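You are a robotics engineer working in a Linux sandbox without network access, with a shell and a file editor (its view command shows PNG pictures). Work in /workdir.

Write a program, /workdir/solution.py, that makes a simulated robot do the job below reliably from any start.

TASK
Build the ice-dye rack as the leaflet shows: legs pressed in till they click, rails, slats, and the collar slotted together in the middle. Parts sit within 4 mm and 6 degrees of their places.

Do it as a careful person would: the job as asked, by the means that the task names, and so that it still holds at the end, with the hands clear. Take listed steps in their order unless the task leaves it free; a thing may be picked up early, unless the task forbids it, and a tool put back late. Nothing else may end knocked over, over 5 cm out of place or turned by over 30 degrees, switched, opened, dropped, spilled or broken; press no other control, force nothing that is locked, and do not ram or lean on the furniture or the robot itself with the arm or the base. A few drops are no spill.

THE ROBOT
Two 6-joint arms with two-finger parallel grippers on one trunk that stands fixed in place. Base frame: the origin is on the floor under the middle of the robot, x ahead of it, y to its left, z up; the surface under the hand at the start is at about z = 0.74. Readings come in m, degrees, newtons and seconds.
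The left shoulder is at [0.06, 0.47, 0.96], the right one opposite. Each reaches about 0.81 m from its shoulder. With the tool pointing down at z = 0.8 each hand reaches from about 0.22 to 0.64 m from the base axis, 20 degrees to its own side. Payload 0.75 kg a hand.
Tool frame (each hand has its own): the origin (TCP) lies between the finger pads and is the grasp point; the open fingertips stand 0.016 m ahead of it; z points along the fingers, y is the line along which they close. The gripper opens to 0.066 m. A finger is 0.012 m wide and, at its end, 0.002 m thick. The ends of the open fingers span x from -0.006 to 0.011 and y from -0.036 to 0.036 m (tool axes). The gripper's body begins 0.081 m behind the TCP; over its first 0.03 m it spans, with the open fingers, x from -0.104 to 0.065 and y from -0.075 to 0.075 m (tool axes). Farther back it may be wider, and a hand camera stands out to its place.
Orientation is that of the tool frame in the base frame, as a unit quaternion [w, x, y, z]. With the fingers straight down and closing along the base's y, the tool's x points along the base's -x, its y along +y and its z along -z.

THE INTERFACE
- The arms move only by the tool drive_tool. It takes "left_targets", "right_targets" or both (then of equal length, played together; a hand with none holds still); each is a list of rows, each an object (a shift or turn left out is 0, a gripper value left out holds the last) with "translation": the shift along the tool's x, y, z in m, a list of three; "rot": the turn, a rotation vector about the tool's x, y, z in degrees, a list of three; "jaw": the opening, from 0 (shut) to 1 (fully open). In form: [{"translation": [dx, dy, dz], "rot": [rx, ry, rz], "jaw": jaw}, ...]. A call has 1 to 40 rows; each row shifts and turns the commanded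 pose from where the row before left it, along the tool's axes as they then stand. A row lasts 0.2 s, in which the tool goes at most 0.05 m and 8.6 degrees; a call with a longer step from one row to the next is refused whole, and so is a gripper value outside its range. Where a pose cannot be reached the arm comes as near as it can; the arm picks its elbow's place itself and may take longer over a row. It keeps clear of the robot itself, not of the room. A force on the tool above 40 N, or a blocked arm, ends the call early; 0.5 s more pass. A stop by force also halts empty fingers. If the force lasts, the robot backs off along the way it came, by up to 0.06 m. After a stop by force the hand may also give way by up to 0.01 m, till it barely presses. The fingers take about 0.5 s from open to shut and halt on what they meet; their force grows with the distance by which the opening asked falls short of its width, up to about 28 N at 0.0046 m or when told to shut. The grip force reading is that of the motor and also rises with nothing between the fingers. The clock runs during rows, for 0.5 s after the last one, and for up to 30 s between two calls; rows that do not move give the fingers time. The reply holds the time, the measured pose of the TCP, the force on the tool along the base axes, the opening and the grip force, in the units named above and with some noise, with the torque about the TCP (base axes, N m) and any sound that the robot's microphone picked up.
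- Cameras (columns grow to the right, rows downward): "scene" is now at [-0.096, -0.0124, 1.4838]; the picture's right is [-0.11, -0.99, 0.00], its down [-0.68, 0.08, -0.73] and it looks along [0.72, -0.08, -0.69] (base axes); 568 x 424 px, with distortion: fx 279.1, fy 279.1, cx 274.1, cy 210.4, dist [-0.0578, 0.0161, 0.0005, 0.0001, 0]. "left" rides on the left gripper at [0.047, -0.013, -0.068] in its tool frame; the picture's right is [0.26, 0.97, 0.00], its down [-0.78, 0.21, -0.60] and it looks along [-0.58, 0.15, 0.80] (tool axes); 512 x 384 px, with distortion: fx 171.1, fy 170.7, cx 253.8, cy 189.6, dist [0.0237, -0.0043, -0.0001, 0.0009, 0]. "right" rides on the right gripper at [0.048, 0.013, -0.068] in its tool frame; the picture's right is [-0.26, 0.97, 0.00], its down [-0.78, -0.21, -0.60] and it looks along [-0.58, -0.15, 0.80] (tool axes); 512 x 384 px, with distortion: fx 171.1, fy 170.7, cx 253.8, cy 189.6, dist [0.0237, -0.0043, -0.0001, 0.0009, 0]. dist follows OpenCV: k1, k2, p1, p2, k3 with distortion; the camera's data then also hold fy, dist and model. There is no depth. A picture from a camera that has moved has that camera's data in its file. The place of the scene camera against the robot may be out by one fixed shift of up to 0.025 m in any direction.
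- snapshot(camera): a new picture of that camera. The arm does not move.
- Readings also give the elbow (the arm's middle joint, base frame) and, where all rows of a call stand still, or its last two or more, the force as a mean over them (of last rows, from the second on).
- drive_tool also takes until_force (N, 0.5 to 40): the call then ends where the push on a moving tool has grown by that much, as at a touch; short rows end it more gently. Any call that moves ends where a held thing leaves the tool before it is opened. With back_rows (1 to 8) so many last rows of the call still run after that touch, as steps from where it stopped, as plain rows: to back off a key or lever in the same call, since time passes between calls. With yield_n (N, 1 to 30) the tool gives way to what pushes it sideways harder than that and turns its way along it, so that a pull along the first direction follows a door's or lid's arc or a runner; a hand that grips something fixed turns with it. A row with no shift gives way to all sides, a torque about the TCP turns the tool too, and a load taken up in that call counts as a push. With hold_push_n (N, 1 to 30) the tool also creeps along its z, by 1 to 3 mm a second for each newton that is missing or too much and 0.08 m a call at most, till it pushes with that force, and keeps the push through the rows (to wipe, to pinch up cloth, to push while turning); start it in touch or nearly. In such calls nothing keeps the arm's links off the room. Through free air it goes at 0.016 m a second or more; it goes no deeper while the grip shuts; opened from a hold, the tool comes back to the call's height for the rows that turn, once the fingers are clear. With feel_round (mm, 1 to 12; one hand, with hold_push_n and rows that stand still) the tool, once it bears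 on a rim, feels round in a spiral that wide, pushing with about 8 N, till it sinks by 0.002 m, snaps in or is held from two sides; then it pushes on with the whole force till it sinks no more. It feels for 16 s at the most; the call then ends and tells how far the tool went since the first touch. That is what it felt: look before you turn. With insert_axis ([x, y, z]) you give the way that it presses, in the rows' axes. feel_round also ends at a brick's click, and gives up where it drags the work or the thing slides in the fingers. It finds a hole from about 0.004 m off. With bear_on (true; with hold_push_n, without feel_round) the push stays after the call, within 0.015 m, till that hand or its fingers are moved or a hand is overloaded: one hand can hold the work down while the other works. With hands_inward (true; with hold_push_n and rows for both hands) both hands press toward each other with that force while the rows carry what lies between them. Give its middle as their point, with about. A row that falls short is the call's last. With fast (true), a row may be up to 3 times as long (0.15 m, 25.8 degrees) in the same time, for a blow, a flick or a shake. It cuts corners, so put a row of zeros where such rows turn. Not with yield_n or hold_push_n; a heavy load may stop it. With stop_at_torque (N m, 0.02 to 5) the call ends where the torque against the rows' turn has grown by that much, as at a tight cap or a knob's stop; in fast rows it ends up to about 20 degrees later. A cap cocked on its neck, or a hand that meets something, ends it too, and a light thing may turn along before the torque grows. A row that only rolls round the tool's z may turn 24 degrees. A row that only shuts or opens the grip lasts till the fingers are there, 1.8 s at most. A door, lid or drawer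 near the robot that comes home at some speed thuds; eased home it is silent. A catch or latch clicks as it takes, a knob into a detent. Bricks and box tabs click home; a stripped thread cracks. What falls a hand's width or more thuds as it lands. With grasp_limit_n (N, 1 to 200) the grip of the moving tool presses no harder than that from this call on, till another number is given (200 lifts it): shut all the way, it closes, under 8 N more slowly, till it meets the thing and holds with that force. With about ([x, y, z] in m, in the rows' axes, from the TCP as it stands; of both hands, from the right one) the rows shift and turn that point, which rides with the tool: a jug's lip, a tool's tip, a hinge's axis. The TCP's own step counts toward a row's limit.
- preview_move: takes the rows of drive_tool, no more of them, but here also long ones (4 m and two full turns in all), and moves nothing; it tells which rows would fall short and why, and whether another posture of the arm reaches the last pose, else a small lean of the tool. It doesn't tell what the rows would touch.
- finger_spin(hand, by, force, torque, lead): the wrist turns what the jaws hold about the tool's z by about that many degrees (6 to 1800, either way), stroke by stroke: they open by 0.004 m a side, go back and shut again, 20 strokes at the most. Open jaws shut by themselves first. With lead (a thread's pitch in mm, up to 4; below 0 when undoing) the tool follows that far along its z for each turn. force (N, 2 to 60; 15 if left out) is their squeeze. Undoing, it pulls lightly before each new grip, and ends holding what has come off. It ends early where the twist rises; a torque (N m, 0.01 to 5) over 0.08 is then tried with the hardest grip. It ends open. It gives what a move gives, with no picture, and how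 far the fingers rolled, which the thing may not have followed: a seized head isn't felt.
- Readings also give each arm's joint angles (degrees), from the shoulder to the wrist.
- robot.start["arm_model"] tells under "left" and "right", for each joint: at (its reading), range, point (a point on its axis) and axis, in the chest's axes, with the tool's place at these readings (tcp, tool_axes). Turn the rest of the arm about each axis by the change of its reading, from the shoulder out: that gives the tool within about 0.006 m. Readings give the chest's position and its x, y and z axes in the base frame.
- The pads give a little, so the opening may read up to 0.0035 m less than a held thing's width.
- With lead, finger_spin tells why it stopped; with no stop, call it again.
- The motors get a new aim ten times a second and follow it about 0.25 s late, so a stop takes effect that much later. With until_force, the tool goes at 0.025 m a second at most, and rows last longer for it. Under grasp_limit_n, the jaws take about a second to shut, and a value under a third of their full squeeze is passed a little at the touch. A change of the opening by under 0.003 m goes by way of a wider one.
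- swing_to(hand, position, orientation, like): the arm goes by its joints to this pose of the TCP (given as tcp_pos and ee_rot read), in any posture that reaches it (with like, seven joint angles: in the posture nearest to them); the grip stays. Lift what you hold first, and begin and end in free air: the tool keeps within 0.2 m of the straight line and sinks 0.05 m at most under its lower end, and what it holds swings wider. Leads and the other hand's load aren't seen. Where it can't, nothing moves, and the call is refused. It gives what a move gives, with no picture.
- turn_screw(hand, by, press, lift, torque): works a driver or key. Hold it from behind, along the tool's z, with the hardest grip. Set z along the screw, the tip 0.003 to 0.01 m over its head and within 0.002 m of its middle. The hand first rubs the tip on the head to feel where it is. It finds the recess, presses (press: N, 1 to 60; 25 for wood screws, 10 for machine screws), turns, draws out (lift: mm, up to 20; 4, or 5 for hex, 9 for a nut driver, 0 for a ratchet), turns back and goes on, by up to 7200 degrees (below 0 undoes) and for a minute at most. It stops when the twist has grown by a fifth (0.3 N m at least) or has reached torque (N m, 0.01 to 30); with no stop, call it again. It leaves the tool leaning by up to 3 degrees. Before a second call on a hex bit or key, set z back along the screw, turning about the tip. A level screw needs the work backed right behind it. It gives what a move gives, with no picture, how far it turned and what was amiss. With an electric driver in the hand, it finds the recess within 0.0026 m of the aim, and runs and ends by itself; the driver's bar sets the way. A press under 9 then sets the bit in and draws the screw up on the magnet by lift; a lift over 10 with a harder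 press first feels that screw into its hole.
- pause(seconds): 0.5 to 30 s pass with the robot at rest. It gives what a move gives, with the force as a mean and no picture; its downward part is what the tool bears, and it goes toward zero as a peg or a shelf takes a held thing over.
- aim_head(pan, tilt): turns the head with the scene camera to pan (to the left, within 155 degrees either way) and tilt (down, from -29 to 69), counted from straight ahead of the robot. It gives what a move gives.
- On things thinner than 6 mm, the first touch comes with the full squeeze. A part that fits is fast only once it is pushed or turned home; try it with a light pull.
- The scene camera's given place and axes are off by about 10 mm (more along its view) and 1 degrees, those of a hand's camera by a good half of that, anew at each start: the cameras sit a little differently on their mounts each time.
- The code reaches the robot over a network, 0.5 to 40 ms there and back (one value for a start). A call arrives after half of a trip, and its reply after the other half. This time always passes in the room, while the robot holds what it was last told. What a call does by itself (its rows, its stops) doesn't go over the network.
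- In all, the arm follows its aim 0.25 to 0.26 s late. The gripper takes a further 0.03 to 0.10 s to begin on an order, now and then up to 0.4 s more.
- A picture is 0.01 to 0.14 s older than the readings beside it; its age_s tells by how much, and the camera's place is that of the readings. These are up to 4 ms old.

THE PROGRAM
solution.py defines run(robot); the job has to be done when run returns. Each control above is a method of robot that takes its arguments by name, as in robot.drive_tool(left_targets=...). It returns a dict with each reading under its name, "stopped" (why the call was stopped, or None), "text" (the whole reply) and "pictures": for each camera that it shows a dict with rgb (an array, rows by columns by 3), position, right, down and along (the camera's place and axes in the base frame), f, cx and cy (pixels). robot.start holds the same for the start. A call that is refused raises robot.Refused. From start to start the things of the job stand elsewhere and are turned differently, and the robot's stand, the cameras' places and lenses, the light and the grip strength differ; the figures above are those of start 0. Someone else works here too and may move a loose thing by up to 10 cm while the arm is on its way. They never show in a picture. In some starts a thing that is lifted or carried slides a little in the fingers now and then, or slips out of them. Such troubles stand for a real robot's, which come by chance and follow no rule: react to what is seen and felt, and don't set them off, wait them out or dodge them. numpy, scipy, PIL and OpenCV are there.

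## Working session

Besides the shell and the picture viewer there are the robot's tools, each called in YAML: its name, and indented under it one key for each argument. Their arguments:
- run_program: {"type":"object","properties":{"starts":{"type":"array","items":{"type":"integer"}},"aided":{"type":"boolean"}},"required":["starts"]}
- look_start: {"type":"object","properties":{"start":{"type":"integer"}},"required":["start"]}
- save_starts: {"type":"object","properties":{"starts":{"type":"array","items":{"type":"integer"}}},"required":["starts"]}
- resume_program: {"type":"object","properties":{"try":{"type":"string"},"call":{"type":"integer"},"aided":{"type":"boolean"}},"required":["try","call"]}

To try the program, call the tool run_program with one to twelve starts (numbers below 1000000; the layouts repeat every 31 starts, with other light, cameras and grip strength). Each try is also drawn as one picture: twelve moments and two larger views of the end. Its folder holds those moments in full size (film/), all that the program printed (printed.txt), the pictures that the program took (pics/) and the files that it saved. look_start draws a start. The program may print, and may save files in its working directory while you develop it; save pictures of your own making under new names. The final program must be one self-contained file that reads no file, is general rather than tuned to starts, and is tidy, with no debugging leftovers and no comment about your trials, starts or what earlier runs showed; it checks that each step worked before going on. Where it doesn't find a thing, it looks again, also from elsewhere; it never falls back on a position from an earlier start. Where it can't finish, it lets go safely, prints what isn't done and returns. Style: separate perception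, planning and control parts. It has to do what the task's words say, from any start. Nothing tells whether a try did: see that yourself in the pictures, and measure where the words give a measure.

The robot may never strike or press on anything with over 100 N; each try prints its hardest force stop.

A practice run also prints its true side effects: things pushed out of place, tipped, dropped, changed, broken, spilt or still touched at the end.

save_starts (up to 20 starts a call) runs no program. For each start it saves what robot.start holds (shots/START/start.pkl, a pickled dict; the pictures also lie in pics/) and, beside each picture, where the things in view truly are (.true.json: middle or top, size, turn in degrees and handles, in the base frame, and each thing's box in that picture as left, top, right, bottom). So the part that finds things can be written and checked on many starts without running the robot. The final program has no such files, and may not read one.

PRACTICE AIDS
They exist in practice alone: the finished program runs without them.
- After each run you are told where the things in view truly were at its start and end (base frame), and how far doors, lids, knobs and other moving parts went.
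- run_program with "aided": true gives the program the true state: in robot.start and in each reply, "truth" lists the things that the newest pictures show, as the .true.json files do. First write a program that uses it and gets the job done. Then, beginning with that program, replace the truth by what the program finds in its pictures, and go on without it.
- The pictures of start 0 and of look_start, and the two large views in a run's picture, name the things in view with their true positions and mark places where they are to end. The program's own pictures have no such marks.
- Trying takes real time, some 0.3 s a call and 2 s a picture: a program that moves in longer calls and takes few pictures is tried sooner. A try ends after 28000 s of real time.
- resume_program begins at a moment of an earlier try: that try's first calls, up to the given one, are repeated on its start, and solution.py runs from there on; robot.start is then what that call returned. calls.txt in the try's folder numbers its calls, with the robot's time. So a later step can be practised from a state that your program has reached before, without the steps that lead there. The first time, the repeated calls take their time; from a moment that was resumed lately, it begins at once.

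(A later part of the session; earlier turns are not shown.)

```bash
cd /workdir; cat src/i_skills.py src/h_control.py
```

```text
# ======================================================================================
# Control, part 2: taking, handing over, lowering and letting go
# ======================================================================================
def tool_pose(hand, x, y, z, inward=0, pitch=0):
    """A pose on the hand's own side, with the fingers turned inward and pitched forward from straight down."""
    side = 1 if hand == 'left' else -1
    return pose((x, side * y, z), rot(EZ * -side * inward * DEG) @ rot(EY * -pitch * DEG) @ TOOL_DOWN)


def differs(A, B, shift, turn):
    """Whether two poses differ by more than so many mm or degrees."""
    change = difference(A, B)
    return norm(change[:3]) > shift * MM or norm(change[3:]) > turn * DEG


class Approach:
    """A hand's way to a goal. tool(level) is its pose level short of the goal; points() ride with the tool.

    The soft joints are most exact in small steps that all go one way, so it never steps back.
    An upward force of more than TOUCH newtons is more than their friction accounts for.
    """
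    TOUCH = 5.0

    def __init__(self, motion, hand, tool, points):
        self.motion, self.hand, self.tool, self.points = motion, hand, tool, points
        self.level, self.up = 0.0, unit((tool(1) - tool(0.5))[:3, 3])

    def _offsets(self):
        return apply(self.motion.belief.pose(self.hand), self.points()) - apply(self.tool(self.level), self.points())

    def height(self):
        return self.level + float((self._offsets() @ self.up).mean())

    def beside(self):
        return float(np.linalg.norm(cross(self._offsets(), self.up), axis=1).max())

    def jump(self, level, opening=None):
        self.level = level
        self.motion.line(self.hand, self.tool(level), opening, rest=1)

    def creep(self, low, step=3 * MM, slack=np.inf):
        """Steps on to the level low, and till the hand is within slack of it. Returns False at a touch."""
        stalls = 0
        while stalls < 5 and (self.level > low or self.height() > low + slack):
            height = self.height()
            self.level = min(self.level, max(low, min(self.level, height) - step, height - step - 4 * MM))
            self.motion.steer(self.hand, self.tool(self.level))
            if self.motion.upthrust(self.hand) * self.up[2] > self.TOUCH:
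                return False
            stalls = stalls + 1 if self.height() > height - 0.5 * MM else 0
        return True

    def settle(self, tolerance, tries=3):
        """Steers on the spot till the hand is in line."""
        for _ in range(tries):
            if self.beside() > tolerance:
                self.level = min(self.level, self.height())
                self.motion.steer(self.hand, self.tool(self.level))
        return self.beside() <= tolerance


class Skills:
    PARKED = (0.40, 0.398, 1.0, 12)
    PUSHES = {'leg': (4, 7, 10, 13, 16, 19), 'rail': (3,), 'slat': (), 'long wall': (), 'short wall': (2, 4)}

    def __init__(self, belief, eyes, planner, motion):
        self.belief, self.eyes, self.planner, self.motion = belief, eyes, planner, motion
        self.grasp = None

    # ---- moving --------------------------------------------------------------------
    def travel(self, hand, T, opening=None, rest=1):
        self.motion.anchor(hand)
        self.motion.forget_trim(hand)
        self.motion.follow({hand: self.planner.route(hand, self.motion.joints(hand, T))}, opening, rest)
        self.motion.anchor(hand)

    def park(self, *hands):
        for hand in sorted(hands, key=lambda hand: -self.belief.pose(hand)[2, 3]):
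            T = tool_pose(hand, *self.PARKED)
            if differs(self.belief.pose(hand), T, 40, 25):
                self.travel(hand, T, rest=0)

    def draw_in(self):
        """A left arm that is turned outward may have the airer between it and the table."""
        if self.belief.q['left'][0] > 5 * DEG:
            self.park('right')
            self.eyes.sweep('scene', ['board'])
            for q in [] if self.belief.board.lost else self.planner.way_in():
                self.motion.follow({'left': [q]})

    def visit(self, hand, T):
        """Takes an open hand to a place to look from."""
        self.park(OTHER[hand])
        self.travel(hand, T, FULL_OPENING, rest=2)

    def lift(self, hand, height, pace=0.015):
        self.motion.forget_trim(hand)
        self.motion.line(hand, shifted(self.belief.pose(hand), EZ * height), pace=pace)

    def recover(self):
        """After a stop: sees what is still held, frees the other fingers, and lifts low hands clear."""
        belief = self.belief
        self.motion.rest(HANDS[0], 3)
        part = belief.held()
        holder = part.parent if part and self.still_held(part) else None
        for hand in sorted(HANDS, key=lambda hand: hand == holder):
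            if hand != holder:
                self.motion.grip(hand, belief.gap[hand] / MM + 12)
            if belief.pose(hand)[2, 3] < 0.93:
                self.lift(hand, 0.06)

    # ---- taking --------------------------------------------------------------------
    def take(self, part, way):
        """Closes a hand on the part, looking twice on the way. Fails if the part isn't as the plan had it."""
        belief, motion, hand = self.belief, self.motion, way.hand
        planned = belief.pose(part)

        def tool(gap):
            return way.backed_off(belief.pose(part), gap)

        def as_planned():
            self.eyes.look(hand, part)
            return not part.lost and not differs(belief.pose(part), planned, 12, 10)

        wide = next((o for o in (FULL_OPENING, 48) if o > way.opening and self.planner.room(tool(0.06), o, part) > 8 * MM), way.opening)
        self.travel(hand, tool(0.07), wide)
        if not as_planned():
            return False
        approach = Approach(motion, hand, tool, lambda: [EZ * 0.012])
        approach.jump(0.026, way.opening)
        if as_planned():
            if approach.creep(0.014, 6 * MM):
                approach.settle((way.opening - way.grasp.width) * MM / 5)
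                approach.creep(0, 5 * MM, slack=2.5 * MM)
            if -4.5 * MM < approach.height() < SHORTFALL[part.kind] and approach.beside() < 4.5 * MM:
                excess = motion.grip(hand, 0) - way.grasp.width
                if -5 < excess < 2:
                    return True
                motion.grip(hand, way.opening)
                if excess < 0 and part.parent not in HANDS:
                    belief.mislay(part)
            belief.loosen(part, belief.wander(part))
            self.planner.mishaps[part, way.grasp] += 0.7
        motion.forget_trim(hand)
        motion.line(hand, way.backed_off(planned, 0.07))
        return False

    def hold(self, part, way):
        """The closed fingers centre and square the part; along them it stays as it was."""
        belief, grasp = self.belief, way.grasp
        change = difference(inv(belief.pose(way.hand)) @ way.backed_off(belief.pose(part), 0), np.eye(4))
        local = nudged(np.eye(4), change * (1, 0, 1, 0, 1, 0)) @ inv(way.symmetry @ grasp.T)
        arm, unsure = lever(local[:3, 3]), 1 if grasp.start is grasp.T else 2.5
        doubt = spread(np.array([1.0, 0.2, unsure]), np.array([0.5, 0.22 * SWIVEL[part.kind] * unsure, 0.3]))
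        belief.put(part, local, arm @ doubt @ arm.T, way.hand)
        part.seat = None
        self.grasp = Grasp(inv(local), way.symmetry[:3, :3] @ grasp.approach, grasp.width, slacks=grasp.slacks)

    def holding(self, part):
        """The held part as a source for the planner."""
        self.grasp.T = self.grasp.start = inv(part.local)
        return [Held(part.parent, self.grasp)]

    def still_held(self, part):
        """Whether the fingers still stand on the part; if not, it counts as lost below the hand."""
        if part.parent in HANDS and self.belief.gap[part.parent] / MM < self.grasp.width - 5:
            self.belief.mislay(part)
        return part.parent in HANDS

    def pick_up(self, part, way):
        self.park(OTHER[way.hand])
        if not self.take(part, way):
            return False
        self.hold(part, way)
        self.lift(way.hand, 0.06, pace=0.012)
        return self.still_held(part)

    def hand_over(self, part, plan):
        belief, motion, giver, grasp = self.belief, self.motion, part.parent, self.grasp
        self.travel(giver, plan.meeting @ inv(part.local))
        motion.steer(giver, plan.meeting @ inv(part.local), rest=2)
        belief.loosen(part, 0.1 * belief.wander(part))
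        self.eyes.look(giver, part)
        if self.still_held(part) and self.take(part, plan.taker):
            away = -belief.pose(part)[:3, :3] @ grasp.approach
            self.hold(part, plan.taker)
            motion.grip(giver, grasp.width + grasp.slacks[0][0])
            motion.forget_trim(giver)
            motion.line(giver, shifted(belief.pose(giver), away * 0.06))
            self.park(giver)
        else:
            self.planner.mishaps[part, plan.taker.grasp] += 0.3
            self.park(plan.taker.hand)

    def drag_pan(self, plan):
        """Pinches the pan's rim and slides the pan over the board."""
        belief, motion, pan, hand = self.belief, self.motion, self.belief.pan, plan.pick.hand
        self.park(OTHER[hand])
        if not self.take(pan, plan.pick):
            return
        start, way = belief.pose(hand), (plan.seat.T - belief.pose(pan))[:3, 3] * (1, 1, 0)
        with contextlib.suppress(Stopped):
            motion.line(hand, shifted(start, way + EZ * MM), pace=0.006, rest=1)
        motion.relax(hand)
        belief.shift(pan, shifted(belief.pose(pan), (belief.pose(hand) - start)[:3, 3] * (1, 1, 0)))
        belief.loosen(pan, belief.wander(pan))
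        motion.grip(hand, plan.pick.opening)
        self.lift(hand, 0.09)

    # ---- placing -------------------------------------------------------------------
    def way_down(self, part, way, seat, offset=np.zeros(6)):
        """The held part's way into a seat. Once it is guided, it takes what guides it along to the right place."""
        def tool(height):
            T = blend(self.belief.pose(seat.base) @ seat.T, self.planner.goal(seat), ramp(height, 4 * MM, 11 * MM))
            return nudged(T @ way.symmetry, offset + np.r_[EZ * height, 0, 0, 0]) @ inv(part.local)

        return Approach(self.motion, way.hand, tool, lambda: apply(part.local, part.shape.corners))

    def lower(self, part, way, seat, offset):
        """Lines the part up over its seat and lets it down. If it doesn't get home, it is lifted clear again."""
        belief, motion, hand = self.belief, self.motion, way.hand
        approach = self.way_down(part, way, seat, offset)
        hover = approach.tool(seat.entry + HOVER)
        self.travel(hand, hover)
        belief.loosen(part, 0.1 * belief.wander(part))
        self.eyes.look(hand, belief.pan, part)
        if not self.still_held(part) or belief.pan.lost or differs(approach.tool(seat.entry + HOVER), hover, 25, 8):
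            return False
        approach.jump(seat.entry + 0.021)
        if not seat.base:
            approach.creep(0, 6 * MM, slack=2 * MM)
            return self.still_held(part)
        self.eyes.look(hand, belief.pan)
        with contextlib.suppress(Stopped):
            if (self.fit if seat.entry else self.stand)(part, seat, approach):
                return self.still_held(part)
        motion.relax(hand)
        self.lift(hand, seat.entry + 0.015 - approach.height(), pace=0.008)
        return False

    def stand(self, part, seat, approach):
        """Brings a part that nothing guides down onto its place; a few times over, if it comes out beside it."""
        for tolerance in np.array([0.9, 1.1, 1.3, 2.0]) * MM:
            if approach.creep(4 * MM):
                approach.settle(tolerance, 2)
                approach.creep(MM, slack=2 * MM)
            if approach.beside() < tolerance or approach.height() > 5 * MM:
                break
            if tolerance < 2 * MM:
                approach.jump(0.016)
        return approach.height() < 5 * MM and approach.beside() < 2.5 * MM

    def fit(self, part, seat, approach):
        """Lets a part down into what guides it, and home. Returns whether it got there."""
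        self.motion.sounds.clear()
        if approach.creep(seat.entry + 3 * MM):
            if not approach.settle(1.3 * MM) and not approach.settle(3 * MM, 1):
                return False
            free = approach.creep(3 * MM)
            if part.kind == 'leg' and approach.height() < seat.guided:
                approach.jump(-2 * MM)
            elif free:
                approach.settle(1.5 * MM, 2)
                approach.creep(-1.5 * MM, slack=2.7 * MM)
        return self.press(part, seat, approach)

    def press(self, part, seat, approach):
        """Pushes a part harder and harder, as far as its kind allows, till it is home: a leg, till it clicks."""
        def home(slack):
            return 'snap' in self.motion.sounds if part.kind == 'leg' else approach.height() < slack

        for force in self.PUSHES[part.kind]:
            if home(3 * MM) or (force > 7 and approach.height() > seat.guided):
                break
            self.motion.bear(part.parent, force, self.belief.pose(part)[:3, 3])
        return home(3.5 * MM if part.kind == 'rail' else seat.guided)

    def ease_in(self, part, way, seat):
        """Takes a part that sits nearly right and slides it into place. Returns how it is held, or None."""
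        self.park(OTHER[way.hand])
        if self.take(part, way):
            symmetry = inv(seat.T) @ seat.nearest(inv(self.belief.pose(seat.base)) @ self.belief.pose(part))
            self.hold(part, way)
            way = Way(way.hand, self.grasp, symmetry, 0.0, way.opening)
            approach = self.way_down(part, way, seat)
            approach.level = approach.height()
            with contextlib.suppress(Stopped):
                approach.creep(MM)
                approach.settle(0.9 * MM, 6)
                self.press(part, seat, approach)
            return way

    def release(self, part, way, seat):
        """Lets go, draws the hand up, and looks whether the part has settled where it should."""
        belief, motion, hand = self.belief, self.motion, way.hand
        motion.relax(hand)
        belief.attach(part, seat.base)
        belief.loosen(part, 0.1 * belief.wander(part))
        belief.loosen(belief.pan, 0.02 * belief.wander(belief.pan))
        if seat.base:
            part.seat = seat
            belief.pin(part, seat.base, seat.nearest(part.local), seat.grip())
        motion.grip(hand, way.opening)
        self.lift(hand, 0.06)
        motion.follow({hand: []}, FULL_OPENING, rest=2)
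        return self.eyes.look(hand, belief.pan, part)

    def let_go(self, part):
        """The last resort for a part with no place to go: it is lowered where the hand parks, and let go of."""
        hand = part.parent
        self.park(hand)
        bodies = (part.shape, part.local), (make_gripper(66), np.eye(4))
        with contextlib.suppress(Stopped):
            for _ in range(20):
                gap = min(self.planner.gap_to_things(shape, self.belief.pose(hand) @ T, [], 0.06) for shape, T in bodies)
                if gap < 0.012:
                    break
                self.lift(hand, 0.008 - gap)
        self.motion.grip(hand, FULL_OPENING)
        self.belief.mislay(part)
        self.lift(hand, 0.08)


# ======================================================================================
# Control, part 1: soft joints, with friction fed forward and the rest corrected from the readings
# ======================================================================================
FULL_OPENING = 66.0


class Stopped(Exception):
    """The robot ended a move early."""


class Motion:
    """Drives the hands to true poses. Openings are in mm."""
    SAG = np.array([0, 0.18, 0.12, 0, 0.3, 0]) * DEG
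    FRICTION, LOADED_FRICTION = np.array([[0.15, 0.5, 0.38, 0.17, 0.2, 0.15], [0, 0.08, 0, 0, 0, 0]]) * DEG
    MOST_STEPS = 80
    STIFFNESS = np.array([43, 265, 227, 10.4, 37, 10.4])

    def __init__(self, robot, belief):
        self.robot, self.belief = robot, belief
        self.sounds, self.pops = [], []
        self.reply = robot.start
        self.aim = {hand: read_pose(robot.start, hand) for hand in HANDS}
        self.steps = dict.fromkeys(HANDS, np.inf)
        self.goal = dict(belief.q)
        self.side = {hand: np.zeros(6) for hand in HANDS}
        self.trim = {hand: np.zeros(6) for hand in HANDS}

    def _rows_to(self, hand, extra=0.0):
        """Rows that take the command to where it brings the joints to their goal, and extra beyond."""
        arm, load = self.belief.arms[hand], np.zeros(6)
        load[arm.PITCHES] = arm.load(self.goal[hand])
        lag = (self.FRICTION + self.LOADED_FRICTION * np.abs(load)) * self.side[hand] - self.SAG * load + self.trim[hand]
        start, end, rows = self.aim[hand], arm.forward(self.goal[hand] + lag + extra), []
        span = difference(end, start)
        count = max(1, math.ceil(max(norm(span[:3]) / 0.048, norm(span[3:]) / (8.4 * DEG))))
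        self.steps[hand] += count
        for i in range(count):
            reached = blend(start, end, (i + 1) / count)
            step, self.aim[hand] = inv(self.aim[hand]) @ reached, reached
            rows.append({'translation': step[:3, 3].tolist(), 'rot': (rotvec(step[:3, :3]) / DEG).tolist()})
        return rows

    def _rows_along(self, hand, path, pace):
        """Rows through a list of joint readings, at about pace metres a row."""
        arm, rows = self.belief.arms[hand], []
        for q in path:
            poses = [arm.forward(between) for between in np.linspace(self.goal[hand], q, 4)]
            spans = [difference(b, a) for a, b in zip(poses, poses[1:])]
            count = max(1, math.ceil(3 * max(max(norm(s[:3]) / pace, norm(s[3:]) / (7.5 * DEG)) for s in spans)))
            for between in np.linspace(self.goal[hand], q, count + 1)[1:]:
                self.side[hand] = (self.side[hand] + (between - self.goal[hand]) / (0.5 * DEG)).clip(-1, 1)
                self.goal[hand] = between
                rows += self._rows_to(hand)
        return rows

    def send(self, rows):
        """Plays each hand's rows."""
        count = max(map(len, rows.values()))
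        for first in range(0, count, 40):
            targets = {hand + '_targets': (own + [{}] * count)[first:min(count, first + 40)] for hand, own in rows.items()}
            self._heed(self.robot.drive_tool(**targets), rows)

    def _heed(self, reply, hands):
        """Takes in the reply to a move. After one that ended early, the commands stand about where the hands are."""
        self.reply = reply
        self.belief.read(reply)
        heard = re.findall(r'\w+', str(reply.get('heard', '')))
        self.sounds += heard
        if 'pop' in heard:
            self.pops.append(min((self.belief.pose(hand)[:3, 3] for hand in hands), key=lambda point: point[2]))
        trouble = reply['stopped'] or next((key for key in reply if 'out of reach' in key), None)
        if trouble:
            for hand in HANDS if reply['stopped'] else hands:
                self.aim[hand] = read_pose(reply, hand)
                self.steps[hand] = np.inf
                self._stand(hand)
            raise Stopped(trouble)

    def anchor(self, hand):
        """Rows are steps from a commanded pose that is never told. Now and then a swing in free air sets it anew."""
        if self.steps[hand] > self.MOST_STEPS or np.abs(self.goal[hand] - self.belief.q[hand]).max() > 3 * DEG:
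            x, y, z, w = Rotation.from_matrix(self.aim[hand][:3, :3]).as_quat().tolist()
            with contextlib.suppress(self.robot.Refused):
                self._heed(self.robot.swing_to(hand=hand, position=self.aim[hand][:3, 3].tolist(), orientation=[w, x, y, z],
                                               like=list(self.reply[hand + '_joint angles'])), [hand])
                self.steps[hand] = 0

    def _stand(self, hand):
        self.goal[hand], self.side[hand], self.trim[hand] = self.belief.q[hand], np.zeros(6), np.zeros(6)

    def follow(self, paths, opening=None, rest=1, pace=0.04):
        """Takes one hand or both through lists of joint readings."""
        rows = {hand: self._rows_along(hand, path, pace) + [{}] * rest for hand, path in paths.items()}
        if opening is not None:
            for own in rows.values():
                own[len(own) // 2] = dict(own[len(own) // 2], jaw=min(1.0, opening / FULL_OPENING))
        self.send(rows)

    def joints(self, hand, T):
        return self.belief.arms[hand].reading_for(T, self.belief.error(hand))

    def line(self, hand, T, opening=None, rest=0, pace=0.015):
        """A straight move."""
        start = self.belief.arms[hand].true_pose(self.goal[hand], self.belief.error(hand))[0]
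        count = max(1, math.ceil(norm(T[:3, 3] - start[:3, 3]) / pace))
        self.follow({hand: [self.joints(hand, blend(start, T, (i + 1) / count)) for i in range(count)]}, opening, rest)

    def steer(self, hand, T, rest=0):
        """A short move that also makes up for half of what the joints missed of the last one."""
        self.trim[hand] = (self.trim[hand] + 0.5 * (self.goal[hand] - self.belief.q[hand])).clip(-1.2 * DEG, 1.2 * DEG)
        self.line(hand, T, rest=rest)

    def upthrust(self, hand):
        return self.reply[hand + '_ft_force'][2]

    def forget_trim(self, hand):
        self.trim[hand] = np.zeros(6)

    def bear(self, hand, force, point):
        """Pushes straight down through a point with about force newtons, until the hand's next move."""
        _, axes, points = self.belief.arms[hand].chain(self.goal[hand] + self.belief.error(hand)[Arm.OFFSETS])
        self.send({hand: self._rows_to(hand, -force * cross(axes, point - points)[:, 2] / self.STIFFNESS) + [{}]})

    def relax(self, hand):
        """Takes the command back to where the hand is, so that it pushes nothing."""
        self._stand(hand)
        self.send({hand: self._rows_to(hand)})

    def grip(self, hand, opening):
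        """Sets the fingers and returns the opening that they reach."""
        self.send({hand: [{'jaw': min(1.0, opening / FULL_OPENING)}]})
        return self.belief.gap[hand] / MM

    def rest(self, hand, rows=1):
        self.send({hand: [{}] * rows})
```

```bash
cd /workdir; cat src/g_plan.py
```

```text
# ======================================================================================
# Planning, part 1: where the parts belong, and the ways to hold them
# ======================================================================================
class Seat:
    """A place T for a part, in the frame of base: the pan, or None for the room.

    The part is free above the height entry and guided below the height guided; step counts as on the leaflet.
    """
    PLAY = {'leg': (0.25, 0.25, 0.3, 0.4, 0.4, 90), 'rail': (0.5, 0.5, 0.3, 1.0, 0.2, 0.3), 'slat': (90, 0.4, 0.3, 1.0, 0.3, 0.3),
            'long wall': (90, 90, 0.4, 1.0, 0.3, 90), 'short wall': (90, 90, 0.5, 1.5, 0.5, 90)}

    def __init__(self, kind, T, base=None, step=0, entry=0.0, guided=0.0):
        self.kind, self.T, self.base, self.step, self.entry, self.guided = kind, T, base, step, entry, guided

    def grip(self):
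        """How closely the seat fixes its part, as an information matrix in the frame of base."""
        play = np.array(self.PLAY[self.kind])
        return np.linalg.inv(spread(play[:3], play[3:], self.T[:3, :3]))

    def nearest(self, T):
        """Of the seated poses that look alike, the one that is turned most like T."""
        return min(self.T @ symmetries(self.kind), key=lambda seated: norm(difference(seated, T)[3:]))


def leaflet_seats(pan):
    steps = [('leg', itertools.product((-105, 105), (-68, 68)), 29.5, 0, 13.4, 9),
             ('rail', [(0, -68), (0, 68)], 60.7, 0, 12.3, 7),
             ('slat', [(36 * k, 0) for k in range(-2, 3)], 69.7, 90, 8, 7),
             ('long wall', [(0, -46), (0, 46)], 95.7, 0, 0, 0),
             ('short wall', [(-66, 0), (66, 0)], 95.7, 90, 40, 14)]
    return [Seat(kind, flat_pose(x * MM, y * MM, z * MM, yaw * DEG), pan, step, entry * MM, guided * MM)
            for step, (kind, places, z, yaw, entry, guided) in enumerate(steps, 2) for x, y in places]


@functools.lru_cache(maxsize=None)
def symmetries(kind):
    """The turns that leave a part looking the same."""
    return np.array([flat_pose(0, 0, 0, a * DEG) for a in range(0, 360, 15 if kind == 'leg' else 180)])


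class Grasp:
    """The tool's pose T in a part's frame, the direction it comes from, and the width between the fingers in mm.

    Fingers that close from a start askew to T turn the part square to themselves. Each of the slacks
    is an opening beyond the width, with its price.
    """

    def __init__(self, T, approach, width, cost=0.0, slacks=((22, 0.0), (11, 0.3)), start=None):
        self.T, self.approach, self.width, self.cost, self.slacks = T, approach, width, cost, slacks
        self.start = T if start is None else start

    def askew(self, angle):
        """The same grasp, begun with the tool rolled about the part's length."""
        pivot = apply(self.T, (0.002, 0, 0.008))
        start = pose(pivot, rot(EX * angle)) @ pose(-pivot) @ self.T
        return Grasp(self.T, self.approach, self.width, self.cost + 0.8 + 2 * abs(angle), self.slacks, start)


def grasp_family(approach, closing, width, depth, sites, cost=0.0, **options):
    """Grasps through each site at several leans, with the fingertips' lowest corner depth mm beyond the site."""
    upright = np.array([cross(closing, approach), closing, approach]).T
    for site, lean in itertools.product(sites, np.arange(-45, 46, 15) * DEG):
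        R = upright @ rot(EY * lean)
        advance = (depth - 8 * abs(math.sin(lean))) / math.cos(lean)
        origin = np.array(site) + R @ (-2, 0, advance - 16)
        off_centre = norm(np.array(site) - approach * (site @ approach)) / 70
        yield Grasp(pose(origin * MM, R), approach, width, cost + 0.6 * (lean / (45 * DEG)) ** 2 + 0.7 * off_centre ** 2, **options)


def grasp_sites(kind):
    """The arguments of grasp_family for each side that a kind of part may rest on."""
    def along(places, z=0.0):
        return [np.array([x, 0, z]) for x in sorted({sign * x for x in places for sign in (1, -1)})]

    return {
        'leg': [(-EZ, EY, 18, 13, [EZ * 8]), (EX, EY, 18, 6.5, [EZ * z for z in (-24, -12, 0, 12)])],
        'slat': [(-EZ, EY, 12, 4, along((0, 20, 40, 52)))],
        'rail': [(-EZ, EY, 18, 4, along((0, 18, 36, 54, 72), -4)), (EZ, EY, 18, 6, along((18, 54))),
                 (EY, EZ, 22, 6, along((18, 54)))],
        'long wall': [(-EZ, EY, 10, 10, along((0, 20, 40), 8)), (EZ, EY, 10, 10, along((0, 45), -8)),
                      (EY, EZ, 40, 3, along((0, 22, 44)))],
        'short wall': [(-EZ, EY, 10, 8, along((0, 15, 30, 58), 10)), (EZ, EY, 10, 10, along((0, 25), -8)),
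                       (EY, EZ, 40, 3, along((0, 24)))],
        'pan': [(-EZ, EY, 2.4, 6, [np.array([x, 98.6, 4]) for x in (-60, -30, 0, 30, 60)]),
                (-EZ, EX, 2.4, 6, [np.array([133.5, y, 4]) for y in (-30, 0, 30)])]}[kind]


@functools.lru_cache(maxsize=None)
def grasps_for(kind):
    """Every grasp that can set a kind of part down."""
    return [grasp for family in grasp_sites(kind) for grasp in grasp_family(*family)]


@functools.lru_cache(maxsize=None)
def picks_for(kind):
    """Adds the grasps for parts that lie awkwardly: with the hand turned round, askew, or by a wall's end tooth."""
    grasps = list(grasps_for(kind))
    grasps += [grasp for approach, closing, *rest in grasp_sites(kind) if not approach[2]
               for grasp in grasp_family(approach, -closing, *rest, cost=0.3)]
    if kind not in ('leg', 'pan'):
        grasps += [grasp.askew(angle * DEG) for grasp in grasps_for(kind) for angle in (-30, -15, 15, 30)
                   if grasp.approach[2] and grasp.T[:3, 2] @ grasp.approach > 0.8]
    if kind in ('long wall', 'short wall'):
        width, middle, up = (18.35, 80.8, 1) if kind == 'long wall' else (16.35, 59.8, -1)
        sites = [np.array([x, 0, z * up]) for x in (-middle, middle) for z in (10, 14, 17, 21)]
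        teeth = [grasp for closing in (EX, -EX) for grasp in grasp_family(EY, closing, width, 3.5, sites, 1.0, slacks=((7, 0.0),))]
        grasps += [grasp for grasp in teeth if distance(make_fingers(width + 7), grasp.T, SHAPES[kind], np.eye(4)) > MM]
    return grasps


# ======================================================================================
# Planning, part 2: reach, clearance, and the choice of hands and grasps
# ======================================================================================
HOVER = 45 * MM
SHORTFALL = collections.defaultdict(lambda: 4.5 * MM, slat=7.5 * MM, rail=7 * MM)  # how much too shallow a grasp may be
HANDOVER_COST, RELAY_COST, DRAG_COST = 2.0, 2.0, 1.5


class Way:
    """One way for a hand to hold a part at a pose: the grasp, the symmetry it is turned by, the room around it."""

    def __init__(self, hand, grasp, symmetry, cost, opening=0.0):
        self.hand, self.grasp, self.symmetry, self.cost, self.opening = hand, grasp, symmetry, cost, opening

    def tool(self, T):
        return T @ self.symmetry @ self.grasp.T

    def backed_off(self, T, gap):
        """The open hand, gap short of the grasp."""
        return T @ self.symmetry @ self.grasp.start @ pose(-gap * self.grasp.approach @ self.grasp.T[:3, :3])


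class Spot:
    """All ways for one hand to hold a part that rests at T. Clearance is worked out only when asked for.

    To pick the part the hand comes straight down; to place it, it also has to reach lift higher.
    """

    def __init__(self, planner, hand, part, T, grasps, lift=None):
        self.planner, self.hand, self.part, self.T, self.grasps = planner, hand, part, T, grasps
        self.turns = symmetries(part.kind)
        frames = T @ self.turns
        held = frames[None] @ np.array([g.T for g in grasps])[:, None]
        self.tools = tools = frames[None] @ np.array([g.start for g in grasps])[:, None] if lift is None else held
        raised = tools + pose(EZ * (lift or 0.01)) - np.eye(4)
        down = np.array([g.approach for g in grasps]) @ frames[:, 2, :3].T < -0.85 if lift is None else tools[..., 2, 2] < -0.58
        self.costs = np.maximum(planner.strain(hand, tools), planner.strain(hand, raised))
        self.costs[~down | (np.abs(held[..., 2, 1]) > (0.14 if part.kind == 'leg' else 0.5))] = np.inf
        self.bounds, self.known = self.costs.min(1), {}

    def best(self, index):
        """The cheapest clear way with that grasp, or None."""
        if index not in self.known:
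            best, grasp = None, self.grasps[index]
            for turn in np.argsort(self.costs[index]):
                cost = self.costs[index, turn]
                if not cost < (best.cost if best else np.inf):
                    break
                for extra, price in grasp.slacks:
                    room = self.planner.room(self.tools[index, turn], min(66, grasp.width + extra), self.part)
                    total = cost + price + 1.5 * ramp(room, 8 * MM, 1.5 * MM)
                    if room > 1.5 * MM and total < (best.cost if best else np.inf):
                        best = Way(self.hand, grasp, self.turns[turn], total, min(66, grasp.width + extra))
                    if room > 8 * MM:
                        break
            self.known[index] = best
        return self.known[index]


class Held:
    """Stands in for a Spot once the part is in the hand: there is just the one grasp."""

    def __init__(self, hand, grasp):
        self.hand, self.grasps, self.bounds = hand, [grasp], np.zeros(1)

    def best(self, index):
        return Way(self.hand, self.grasps[index], np.eye(4), 0.0)


class Plan:
    """Pick by one way and place by another; with a handover, the part meets the taker at the pose meeting."""

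    def __init__(self, cost, part=None, seat=None, pick=None, place=None, taker=None, meeting=None):
        self.cost, self.part, self.seat = cost, part, seat
        self.pick, self.place, self.taker, self.meeting = pick, place, taker, meeting


NO_PLAN = Plan(np.inf)


def cheapest(plans):
    return min(plans, key=lambda plan: plan.cost, default=NO_PLAN)


class Planner:
    SPINE = np.array([[0.002, 0, 0.008, 1], [0, 0, -0.03, 1], [0, 0, -0.105, 1], [0, 0, -0.2, 1]])
    GIRTH = np.array([0.008, 0.026, 0.07, 0.045])

    def __init__(self, belief, gone=(), filled=()):
        """It can suppose that some parts are gone, and that some seats are filled."""
        self.belief, self.gone, self.filled = belief, gone, filled
        self.mishaps = collections.Counter()

    def strain(self, hand, tools):
        """How awkward tool poses are for an arm; infinite where it can't take them."""
        arm = self.belief.arms[hand]
        q = arm.rough_reading(tools, self.belief.error(hand))
        outward = np.sin(q[..., 1] + arm.UPPER_LEAN) * np.sin(q[..., 0]) * arm.links[0] * np.sign(arm.shoulder[1])
        cost = (ramp(q[..., 2], 62 * DEG, 31 * DEG) ** 2 + ramp(q[..., 4], 35 * DEG, 18 * DEG)
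                + 0.3 * (q[..., 3] / math.pi) ** 2 + 0.3 * (q[..., 5] / math.pi) ** 4
                + (hand == 'left') * 3 * ramp(outward, -0.02, 0.02))
        leeway, gap = np.minimum(q - arm.limits[:, 0], arm.limits[:, 1] - q).min(-1), arm.body_gap(q)
        possible = (q[..., 2] > 31 * DEG) & (q[..., 4] > 18 * DEG) & (leeway > 1.5 * DEG) & (gap > 4 * MM)
        return np.where(possible, cost + 1.5 * ramp(leeway, 7 * DEG, 1.5 * DEG) + 1.5 * ramp(gap, 25 * MM, 4 * MM), np.inf)

    def gap_to_things(self, shape, T, without, beyond, give=6 * MM):
        """The gap between a shape and everything on the table. The table and the board count as lower by give."""
        belief = self.belief
        lowest = float((shape.wire @ T[2, :3]).min() + T[2, 3])
        gap = min(beyond, lowest - TABLE + give)
        bodies = [(part.shape, belief.pose(part), 0) for part in belief.things() if part not in (*without, *self.gone)]
        bodies += [(SHAPES[seat.kind], self.goal(seat), 0) for seat in self.filled]
        if not belief.board.lost:
            board = belief.pose(belief.board)
            bodies += [(belief.board.shape, shifted(board, -EZ * give), 0), (FITTINGS, board, 3 * MM), (LEAFLET, board, -10 * MM)]
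        for other, placed, grace in bodies:
            if lowest - (other.corners @ placed[2, :3]).max() - placed[2, 3] < beyond:
                gap = min(gap, distance(shape, T, other, placed, beyond - min(grace, 0)) + grace)
        return gap

    def room(self, tool, opening, part):
        return self.gap_to_things(make_gripper(round(opening)), tool, [part], 9 * MM, SHORTFALL[part.kind] + 2 * MM)

    def goal(self, seat):
        """Where a part has to go. A short wall goes where the long walls' slots really are."""
        T, slots = self.belief.pose(seat.base) @ seat.T, self.slots(seat)
        if len(slots) == 2:
            a, b = sorted(slots.values(), key=lambda slot: slot[0])
            return T @ flat_pose(*(a + b)[:2] / 2, 0, math.atan2(b[1] - a[1], b[0] - a[0]))
        return T

    def slots(self, seat):
        """For a short wall's seat: where in its frame each long wall has its slot."""
        walls = [wall for wall in self.belief.of_kind('long wall') if wall.seat and seat.base and seat.kind == 'short wall']
        return {wall: min((apply(inv(seat.T) @ wall.local, EX * x) for x in (-0.066, 0.066)), key=norm) for wall in walls}

    def off_seat(self, part, seat):
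        """The distance and the angle between a part and its seat."""
        own = inv(self.belief.pose(seat.base) @ seat.T) @ self.belief.pose(part)
        if part.kind == 'leg':
            return norm(own[:3, 3]), angle_between(own[:3, 2], EZ)
        sides = [pose(R=rot(EX * k * math.pi / 2)) for k in range(4 if part.kind == 'slat' else 1)]
        return norm(own[:3, 3]), min(norm(rotvec((own @ side @ turn)[:3, :3])) for side in sides for turn in symmetries(part.kind))

    def can_ease(self, part, seat):
        """Whether a part is so near its seat that it can be slid there without being lifted out."""
        x, y, z = apply(inv(self.belief.pose(seat.base) @ seat.T), self.belief.pose(part)[:3, 3]) / MM
        along, across, above = {'slat': (20, 1.8, 3.5), 'long wall': (12, 8, 4), 'short wall': (10, 10, 17)}.get(part.kind, (0, 0, 0))
        return not part.lost and abs(x) < along and abs(y) < across and abs(z) < above and self.off_seat(part, seat)[1] < 9 * DEG

    def over_pan(self, part):
        centre = apply(inv(self.belief.pose(self.belief.pan)), self.belief.pose(part)[:3, 3])
        return (np.abs(centre[:2]) < self.belief.pan.shape.half[:2]).all()

    def spots(self, part, T=None):
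        return [Spot(self, hand, part, self.belief.pose(part) if T is None else T, picks_for(part.kind)) for hand in HANDS]

    def choose(self, parts, seat):
        """The cheapest plan that brings one of the parts to the seat, or nearer to it."""
        sources, best = {part: self.spots(part) for part in parts}, NO_PLAN
        for method, worth_trying in ((self.direct, 0), (self.transfer, HANDOVER_COST), (self.relay, RELAY_COST + 2), (self.detour, 9)):
            for part in parts:
                if best.cost > worth_trying:
< truncated lines 276-296 >
...f, gone=others).easiest_pick(part)
        if not way:
            return NO_PLAN
        hand, T = make_gripper(round(way.opening)), way.backed_off(belief.pose(part), 0)
        return cheapest(self.aside(other, self.spots(other), belief.pose(other)[:2, 3], [apply(T, hand.wire)])
                        for other in others if distance(hand, T, other.shape, belief.pose(other)) < 5 * MM)

    def shut_in(self, seats):
        """The loose parts that no hand could take any more once the seats before theirs are filled."""
        loose = self.belief.loose()
        steps = {seat.kind: seat.step for seat in seats}
        return [part for part in loose if part.kind in steps and not
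                Planner(self.belief, loose, [seat for seat in seats if seat.step < steps[part.kind]]).easiest_pick(part)]

    def direct(self, part, sources, seat):
        """The cheapest plan in which one hand takes the part from one of the sources to the seat."""
        best = NO_PLAN
        for source in sources:
            target = Spot(self, source.hand, part, self.goal(seat), source.grasps, seat.entry + 0.008)
            prices = np.array([g.cost + self.mishaps[part, g] for g in source.grasps])
            bounds = source.bounds + target.bounds + prices
            for index in np.argsort(bounds):
                if not bounds[index] < best.cost:
                    break
                place = target.best(index)
                pick = place and source.best(index)
                if pick and pick.cost + place.cost + prices[index] < best.cost:
                    best = Plan(pick.cost + place.cost + prices[index], part, seat, pick, place)
        return best

    def transfer(self, part, sources, seat):
        """As direct, or by way of the other hand."""
        best = self.direct(part, sources, seat)
        for source in sources:
            if best.cost > HANDOVER_COST:
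                target = Spot(self, OTHER[source.hand], part, self.goal(seat), grasps_for(part.kind), seat.entry + 0.008)
                best = self._by_handover(part, source, target, seat, best)
        return best

    def relay(self, part, sources, seat, method=None):
        """A plan that stands the part where a new grasp takes it on to the seat; its cost is that of both moves."""
        places = self.free_places(part, np.eye(3), (0.38, self.goal(seat)[1, 3] / 2))
        return self._by_way_of(places, part, sources, seat, method or self.direct, self.direct)

    def detour(self, part, sources, seat):
        """As relay, but the part changes hands on the way there, or is laid down on any side and changes hands later."""
        near = 0.40, math.copysign(0.28, self.belief.pose(part)[1, 3])
        laid = [self._by_way_of(self.free_places(part, R, near), part, sources, seat, self.direct, self.transfer) for R in RESTING[part.kind]]
        return cheapest(laid + [self.relay(part, sources, seat, self.transfer)])

    def _by_way_of(self, places, part, sources, seat, there, onward):
        best, least = NO_PLAN, RELAY_COST + HANDOVER_COST * (self.transfer in (there, onward))
        for price, place in itertools.islice(places, 14):
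            if least + 2 * price > best.cost - 1.5 * (least > RELAY_COST):
                break
            first = there(part, sources, place)
            if RELAY_COST + price + first.cost < best.cost:
                first.cost += RELAY_COST + price + onward(part, self.spots(part, place.T), seat).cost
                best = cheapest([best, first])
        return best

    def aside(self, part, sources, near, keep_out=()):
        """A plan that sets the part down on the board close to near, upright if that can be."""
        keep_out = [apply(self.belief.pose(self.belief.pan), self.belief.pan.shape.corners), *keep_out]
        for R in RESTING[part.kind]:
            best = NO_PLAN
            for price, place in itertools.islice(self.free_places(part, R, near, keep_out), 25):
                if price > best.cost:
                    break
                plan = self.direct(part, sources, place)
                if price + plan.cost < best.cost:
                    best = Plan(price + plan.cost, part, place, plan.pick, plan.place)
            if best.pick:
                return best
        return NO_PLAN

    def free_places(self, part, R, near, keep_out=()):
        """Prices and seats, cheapest first, at which the part, turned by R, rests on the board or in the pan."""
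        belief, cell, origin = self.belief, 0.004, np.array([0.1, -0.8])
        board, pan = belief.pose(belief.board), belief.pose(belief.pan)

        def cover(outlines):
            mask = np.zeros((400, 200), np.uint8)
            for points in outlines:
                cv2.fillConvexPoly(mask, cv2.convexHull(np.round((points[:, :2] - origin) / cell).astype(np.int32)), 1)
            return mask

        def depth(mask, points):
            return sample(cv2.distanceTransform(mask, cv2.DIST_L2, 3), (points - origin) / cell) * cell

        outlines = [apply(board, hull) for hull in FITTINGS.hulls + LEAFLET.hulls] + [apply(pan, hull) for hull in belief.pan.shape.hulls[:-1]]
        outlines += [apply(belief.pose(p), p.shape.corners) for p in belief.things() if p not in (part, belief.pan)]
        length, width, height = np.abs(R) @ part.shape.half
        x, y, yaw = (a.ravel() for a in np.meshgrid(np.arange(0.25, 0.72, 0.012), np.arange(-0.56, 0.5, 0.012),
                                                    np.arange(0, 180, 15 if length > width else 180) * DEG))
        centres = np.c_[x, y]
        spines = centres[:, None] + np.c_[np.cos(yaw), np.sin(yaw)][:, None] * np.linspace(-1, 1, 9)[:, None] * (length - width)
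        clear = depth(1 - cover(outlines + list(keep_out)), spines).min(1) - width
        borne = depth(cover([apply(board, belief.board.shape.corners)]), spines[:, 1:-1]).min(1) > width + 0.006
        prices = 1.5 * ramp(clear, 0.035, 0.012) + 2 * np.linalg.norm(centres - near, axis=1)
        prices[~borne | (clear < 0.012)] = np.inf
        while np.isfinite(prices.min()):
            i = prices.argmin()
            in_pan = (np.abs(apply(inv(pan), (x[i], y[i], pan[2, 3]))) < belief.pan.shape.half).all()
            floor = pan[2, 3] + PAN_FLOOR if in_pan else pan[2, 3] - belief.pan.shape.half[2]
            yield prices[i], Seat(part.kind, flat_pose(x[i], y[i], floor + height, yaw[i]) @ pose(R=R))
            prices[(np.linalg.norm(centres - centres[i], axis=1) < 0.04) & (np.abs(wrap(2 * (yaw - yaw[i]))) < 70 * DEG)] = np.inf

    def in_the_way(self, T):
        """The loose parts that the pan would sweep up on its way to T."""
        belief = self.belief
        stations = [blend(belief.pose(belief.pan), T, share) for share in (0.25, 0.5, 0.75, 1)]
        return [part for part in belief.loose()
                if min(distance(part.shape, belief.pose(part), belief.pan.shape, at) for at in stations) < 8 * MM]

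    def pan_place(self, seats):
        """Where on the board the pan should stand so that the arms reach its open seats with ease."""
        belief, pan = self.belief, self.belief.pan
        now, board = belief.pose(pan), belief.pose(belief.board)
        supply = {kind: 'left' if sum(belief.pose(p)[1, 3] for p in belief.loose(kind)) > 0 else 'right' for kind in COUNTS}

        def effort(T, seat):
            part, grasps = belief.of_kind(seat.kind)[0], grasps_for(seat.kind)[:7 if seat.kind == 'leg' else None]
            prices = np.array([grasp.cost for grasp in grasps])
            return min(8, *((Spot(self, hand, part, T @ seat.T, grasps, seat.entry + 0.008).bounds + prices).min()
                            + 1.2 * (hand != supply[seat.kind]) for hand in HANDS))

        best = sum(effort(now, seat) for seat in seats), now
        for shift in itertools.product(np.arange(-0.18, 0.1, 0.02), np.arange(-0.12, 0.13, 0.015), [0]):
            T = shifted(now, shift)
            on_board = (np.abs(apply(inv(board) @ T, pan.shape.corners)[:, :2]) < belief.board.shape.half[:2] + 0.008).all()
            if on_board and T[0, 3] < 0.52 and all(distance(pan.shape, blend(now, T, share), FITTINGS, board) > least
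                                                  for share, least in ((1, 6 * MM), (0.5, 0))):
                cost = DRAG_COST + 8 * norm(shift) + len(self.in_the_way(T)) * 0.7 + sum(effort(T, seat) for seat in seats)
                best = min(best, (cost, T), key=lambda item: item[0])
        return best[1]

    def _by_handover(self, part, source, target, seat, best):
        givers, takers = np.flatnonzero(np.isfinite(source.bounds)), np.flatnonzero(np.isfinite(target.bounds))
        if not len(givers) or not len(takers):
            return best
        turns = symmetries(part.kind)
        a = (np.array([source.grasps[i].T for i in givers]) @ self.SPINE.T)[:, :3]
        b = (turns[None] @ np.array([target.grasps[i].T for i in takers])[:, None] @ self.SPINE.T)[..., :3, :]
        apart = np.linalg.norm(a[:, None, None, :, :, None] - b[None, :, :, :, None, :], axis=3)
        apart = (apart - self.GIRTH[:, None] - self.GIRTH).min((-1, -2))
        prices = [np.array([spot.bounds[i] + spot.grasps[i].cost + self.mishaps[part, spot.grasps[i]] for i in rows])
                  for spot, rows in ((source, givers), (target, takers))]
        bounds = HANDOVER_COST + prices[0][:, None, None] + prices[1][None, :, None] + 1.5 * ramp(apart, 0.04, 0.0)
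        bounds[apart < -0.006] = np.inf
        checks = 0
        for flat in np.argsort(bounds, axis=None):
            i, j, k = np.unravel_index(flat, bounds.shape)
            if not bounds[i, j, k] < best.cost or checks > 250:
                break
            pick = source.best(givers[i])
            place = pick and target.best(takers[j])
            if not place:
                continue
            cost = bounds[i, j, k] + pick.cost - source.bounds[givers[i]] + place.cost - target.bounds[takers[j]]
            taker = Way(target.hand, place.grasp, turns[k], 0.0, place.grasp.width + 20)
            if cost < best.cost:
                checks += 1
                price, meeting = self._meeting(part, pick, taker)
                if cost + price < best.cost:
                    best = Plan(cost + price, part, seat, pick, place, taker, meeting)
        return best

    def _meeting(self, part, giver, taker):
        """The price and the pose of the best place in the air at which both hands can hold the part."""
        held, coming = giver.grasp.T, taker.tool(np.eye(4))
        side = unit(held[:3, 2] - coming[:3, 2]) * (-1 if giver.hand == 'left' else 1)
        common = held[:3, 2] + coming[:3, 2]
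        common = unit(common if norm(common) > 0.05 else cross(side, held[:3, 1] + 0.01))
        if norm(cross(side, common)) < 0.9:
            return np.inf, None
        frame = np.array([cross(side, -common), side, -common])
        poses = np.array([pose((x, 0, 0.97), rot(EY * -pitch * DEG) @ frame) for x in (0.34, 0.4) for pitch in (0, 25, 50, 75)])
        backed = taker.backed_off(np.eye(4), HOVER)
        costs = self.strain(giver.hand, poses @ held) + np.maximum(*(self.strain(taker.hand, poses @ T) for T in (coming, backed)))
        if not np.isfinite(costs.min()):
            return np.inf, None
        shapes = make_gripper(round(giver.grasp.width + 20)), make_gripper(round(taker.opening))
        leaving = shifted(held, -HOVER / 2 * giver.grasp.approach)
        gap = min(distance(shapes[0], A, shapes[1], B, 0.03)
                  for A, B in ((held, coming), (held, blend(coming, backed, 0.5)), (leaving, coming)))
        return (np.inf if gap < 7 * MM else costs.min() + 1.5 * ramp(gap, 0.025, 0.007)), poses[costs.argmin()]

    def viewpoints(self, point, reach):
        """Hands and tool poses whose camera looks at a point from reach away: the easiest, then unlike ones."""
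        options = []
        for hand, turn, pitch in itertools.product(HANDS, (0, -60, 60), (-15, 0, 15, 30)):
            arm = self.belief.arms[hand]
            heading = math.atan2(*(point - arm.shoulder)[1::-1]) + turn * DEG
            R = rot(EZ * heading) @ rot(EY * -pitch * DEG) @ TOOL_DOWN
            camera = pose(R=R) @ arm.mount
            T = pose(point - camera[:3, 2] * reach - camera[:3, 3], R)
            options.append([float(self.strain(hand, T)) + (pitch + 15) / 40 + abs(turn) / 300, hand, T, heading])
        while True:
            best = min(options, key=lambda option: option[0])
            if not np.isfinite(best[0]):
                return
            if self.gap_to_things(make_gripper(66), best[2], [], 0.03) > 0.025:
                yield best[1], best[2]
                for option in options:
                    option[0] += 1.5 * ramp(abs(wrap(option[3] - best[3])), 70 * DEG, 0)
            best[0] = np.inf

    def way_in(self):
        """If the left arm stands beyond the airer's post: joint readings that draw it back under the bar, and in."""
        belief, arm, q = self.belief, self.belief.arms['left'], self.belief.q['left']
        post = math.atan2(*(apply(belief.pose(belief.board), AIRER_POST) - arm.shoulder)[1::-1])
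        clear, on_edge = max(q[0], post + 23 * DEG), np.array([0, 12, -90]) * DEG
        wrists = [rot(EZ * waist) @ (reach, 0, 0.235) for waist, reach in
                  ((clear, 0.42), (clear, 0.3), (clear, 0.18), (clear, 0.07), (-10 * DEG, 0.07), (-10 * DEG, 0.15))]
        joints = [q] + [arm.inverse(pose(arm.shoulder + wrist + EZ * arm.links[2])) for wrist in wrists]
        return [np.r_[each[:3], on_edge] for each in joints if q[0] > post]

    def route(self, hand, q_goal):
        """Joint readings that lead a hand and its load to q_goal, raised on the way as far as needed."""
        belief = self.belief
        arm, q_now, error = belief.arms[hand], belief.q[hand], belief.error(hand)
        bodies = [(make_gripper(2 * round(belief.gap[hand] / MM / 2)), np.eye(4))]
        bodies += [(part.shape, part.local) for part in belief.parts if part.parent == hand and not part.lost]
        other = make_gripper(66), belief.pose(OTHER[hand])
        count = int(np.clip(np.abs(q_goal - q_now).max() / (6 * DEG), 3, 16))
        best = np.inf, None
        for lift in np.array([0, 3, 6, 10, 14, 19, 25]) * DEG:
            corners = [arm.raised(q_now, lift), arm.raised(q_goal, lift)]
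            cost = lift / DEG * 0.01
            for q in np.linspace(*corners, count + 1)[1:-1]:
                tool = arm.true_pose(q, error)[0]
                gap = min(min(self.gap_to_things(shape, tool @ T, [], 0.03), distance(shape, tool @ T, *other, 0.03))
                          for shape, T in bodies)
                cost += ramp(gap, 0.028, -0.01) ** 2 * 5
                if cost > best[0]:
                    break
            best = min(best, (cost, corners * int(lift > 0) + [q_goal]), key=lambda item: item[0])
            if best[0] < lift / DEG * 0.01 + 0.03:
                break
        return best[1]
```

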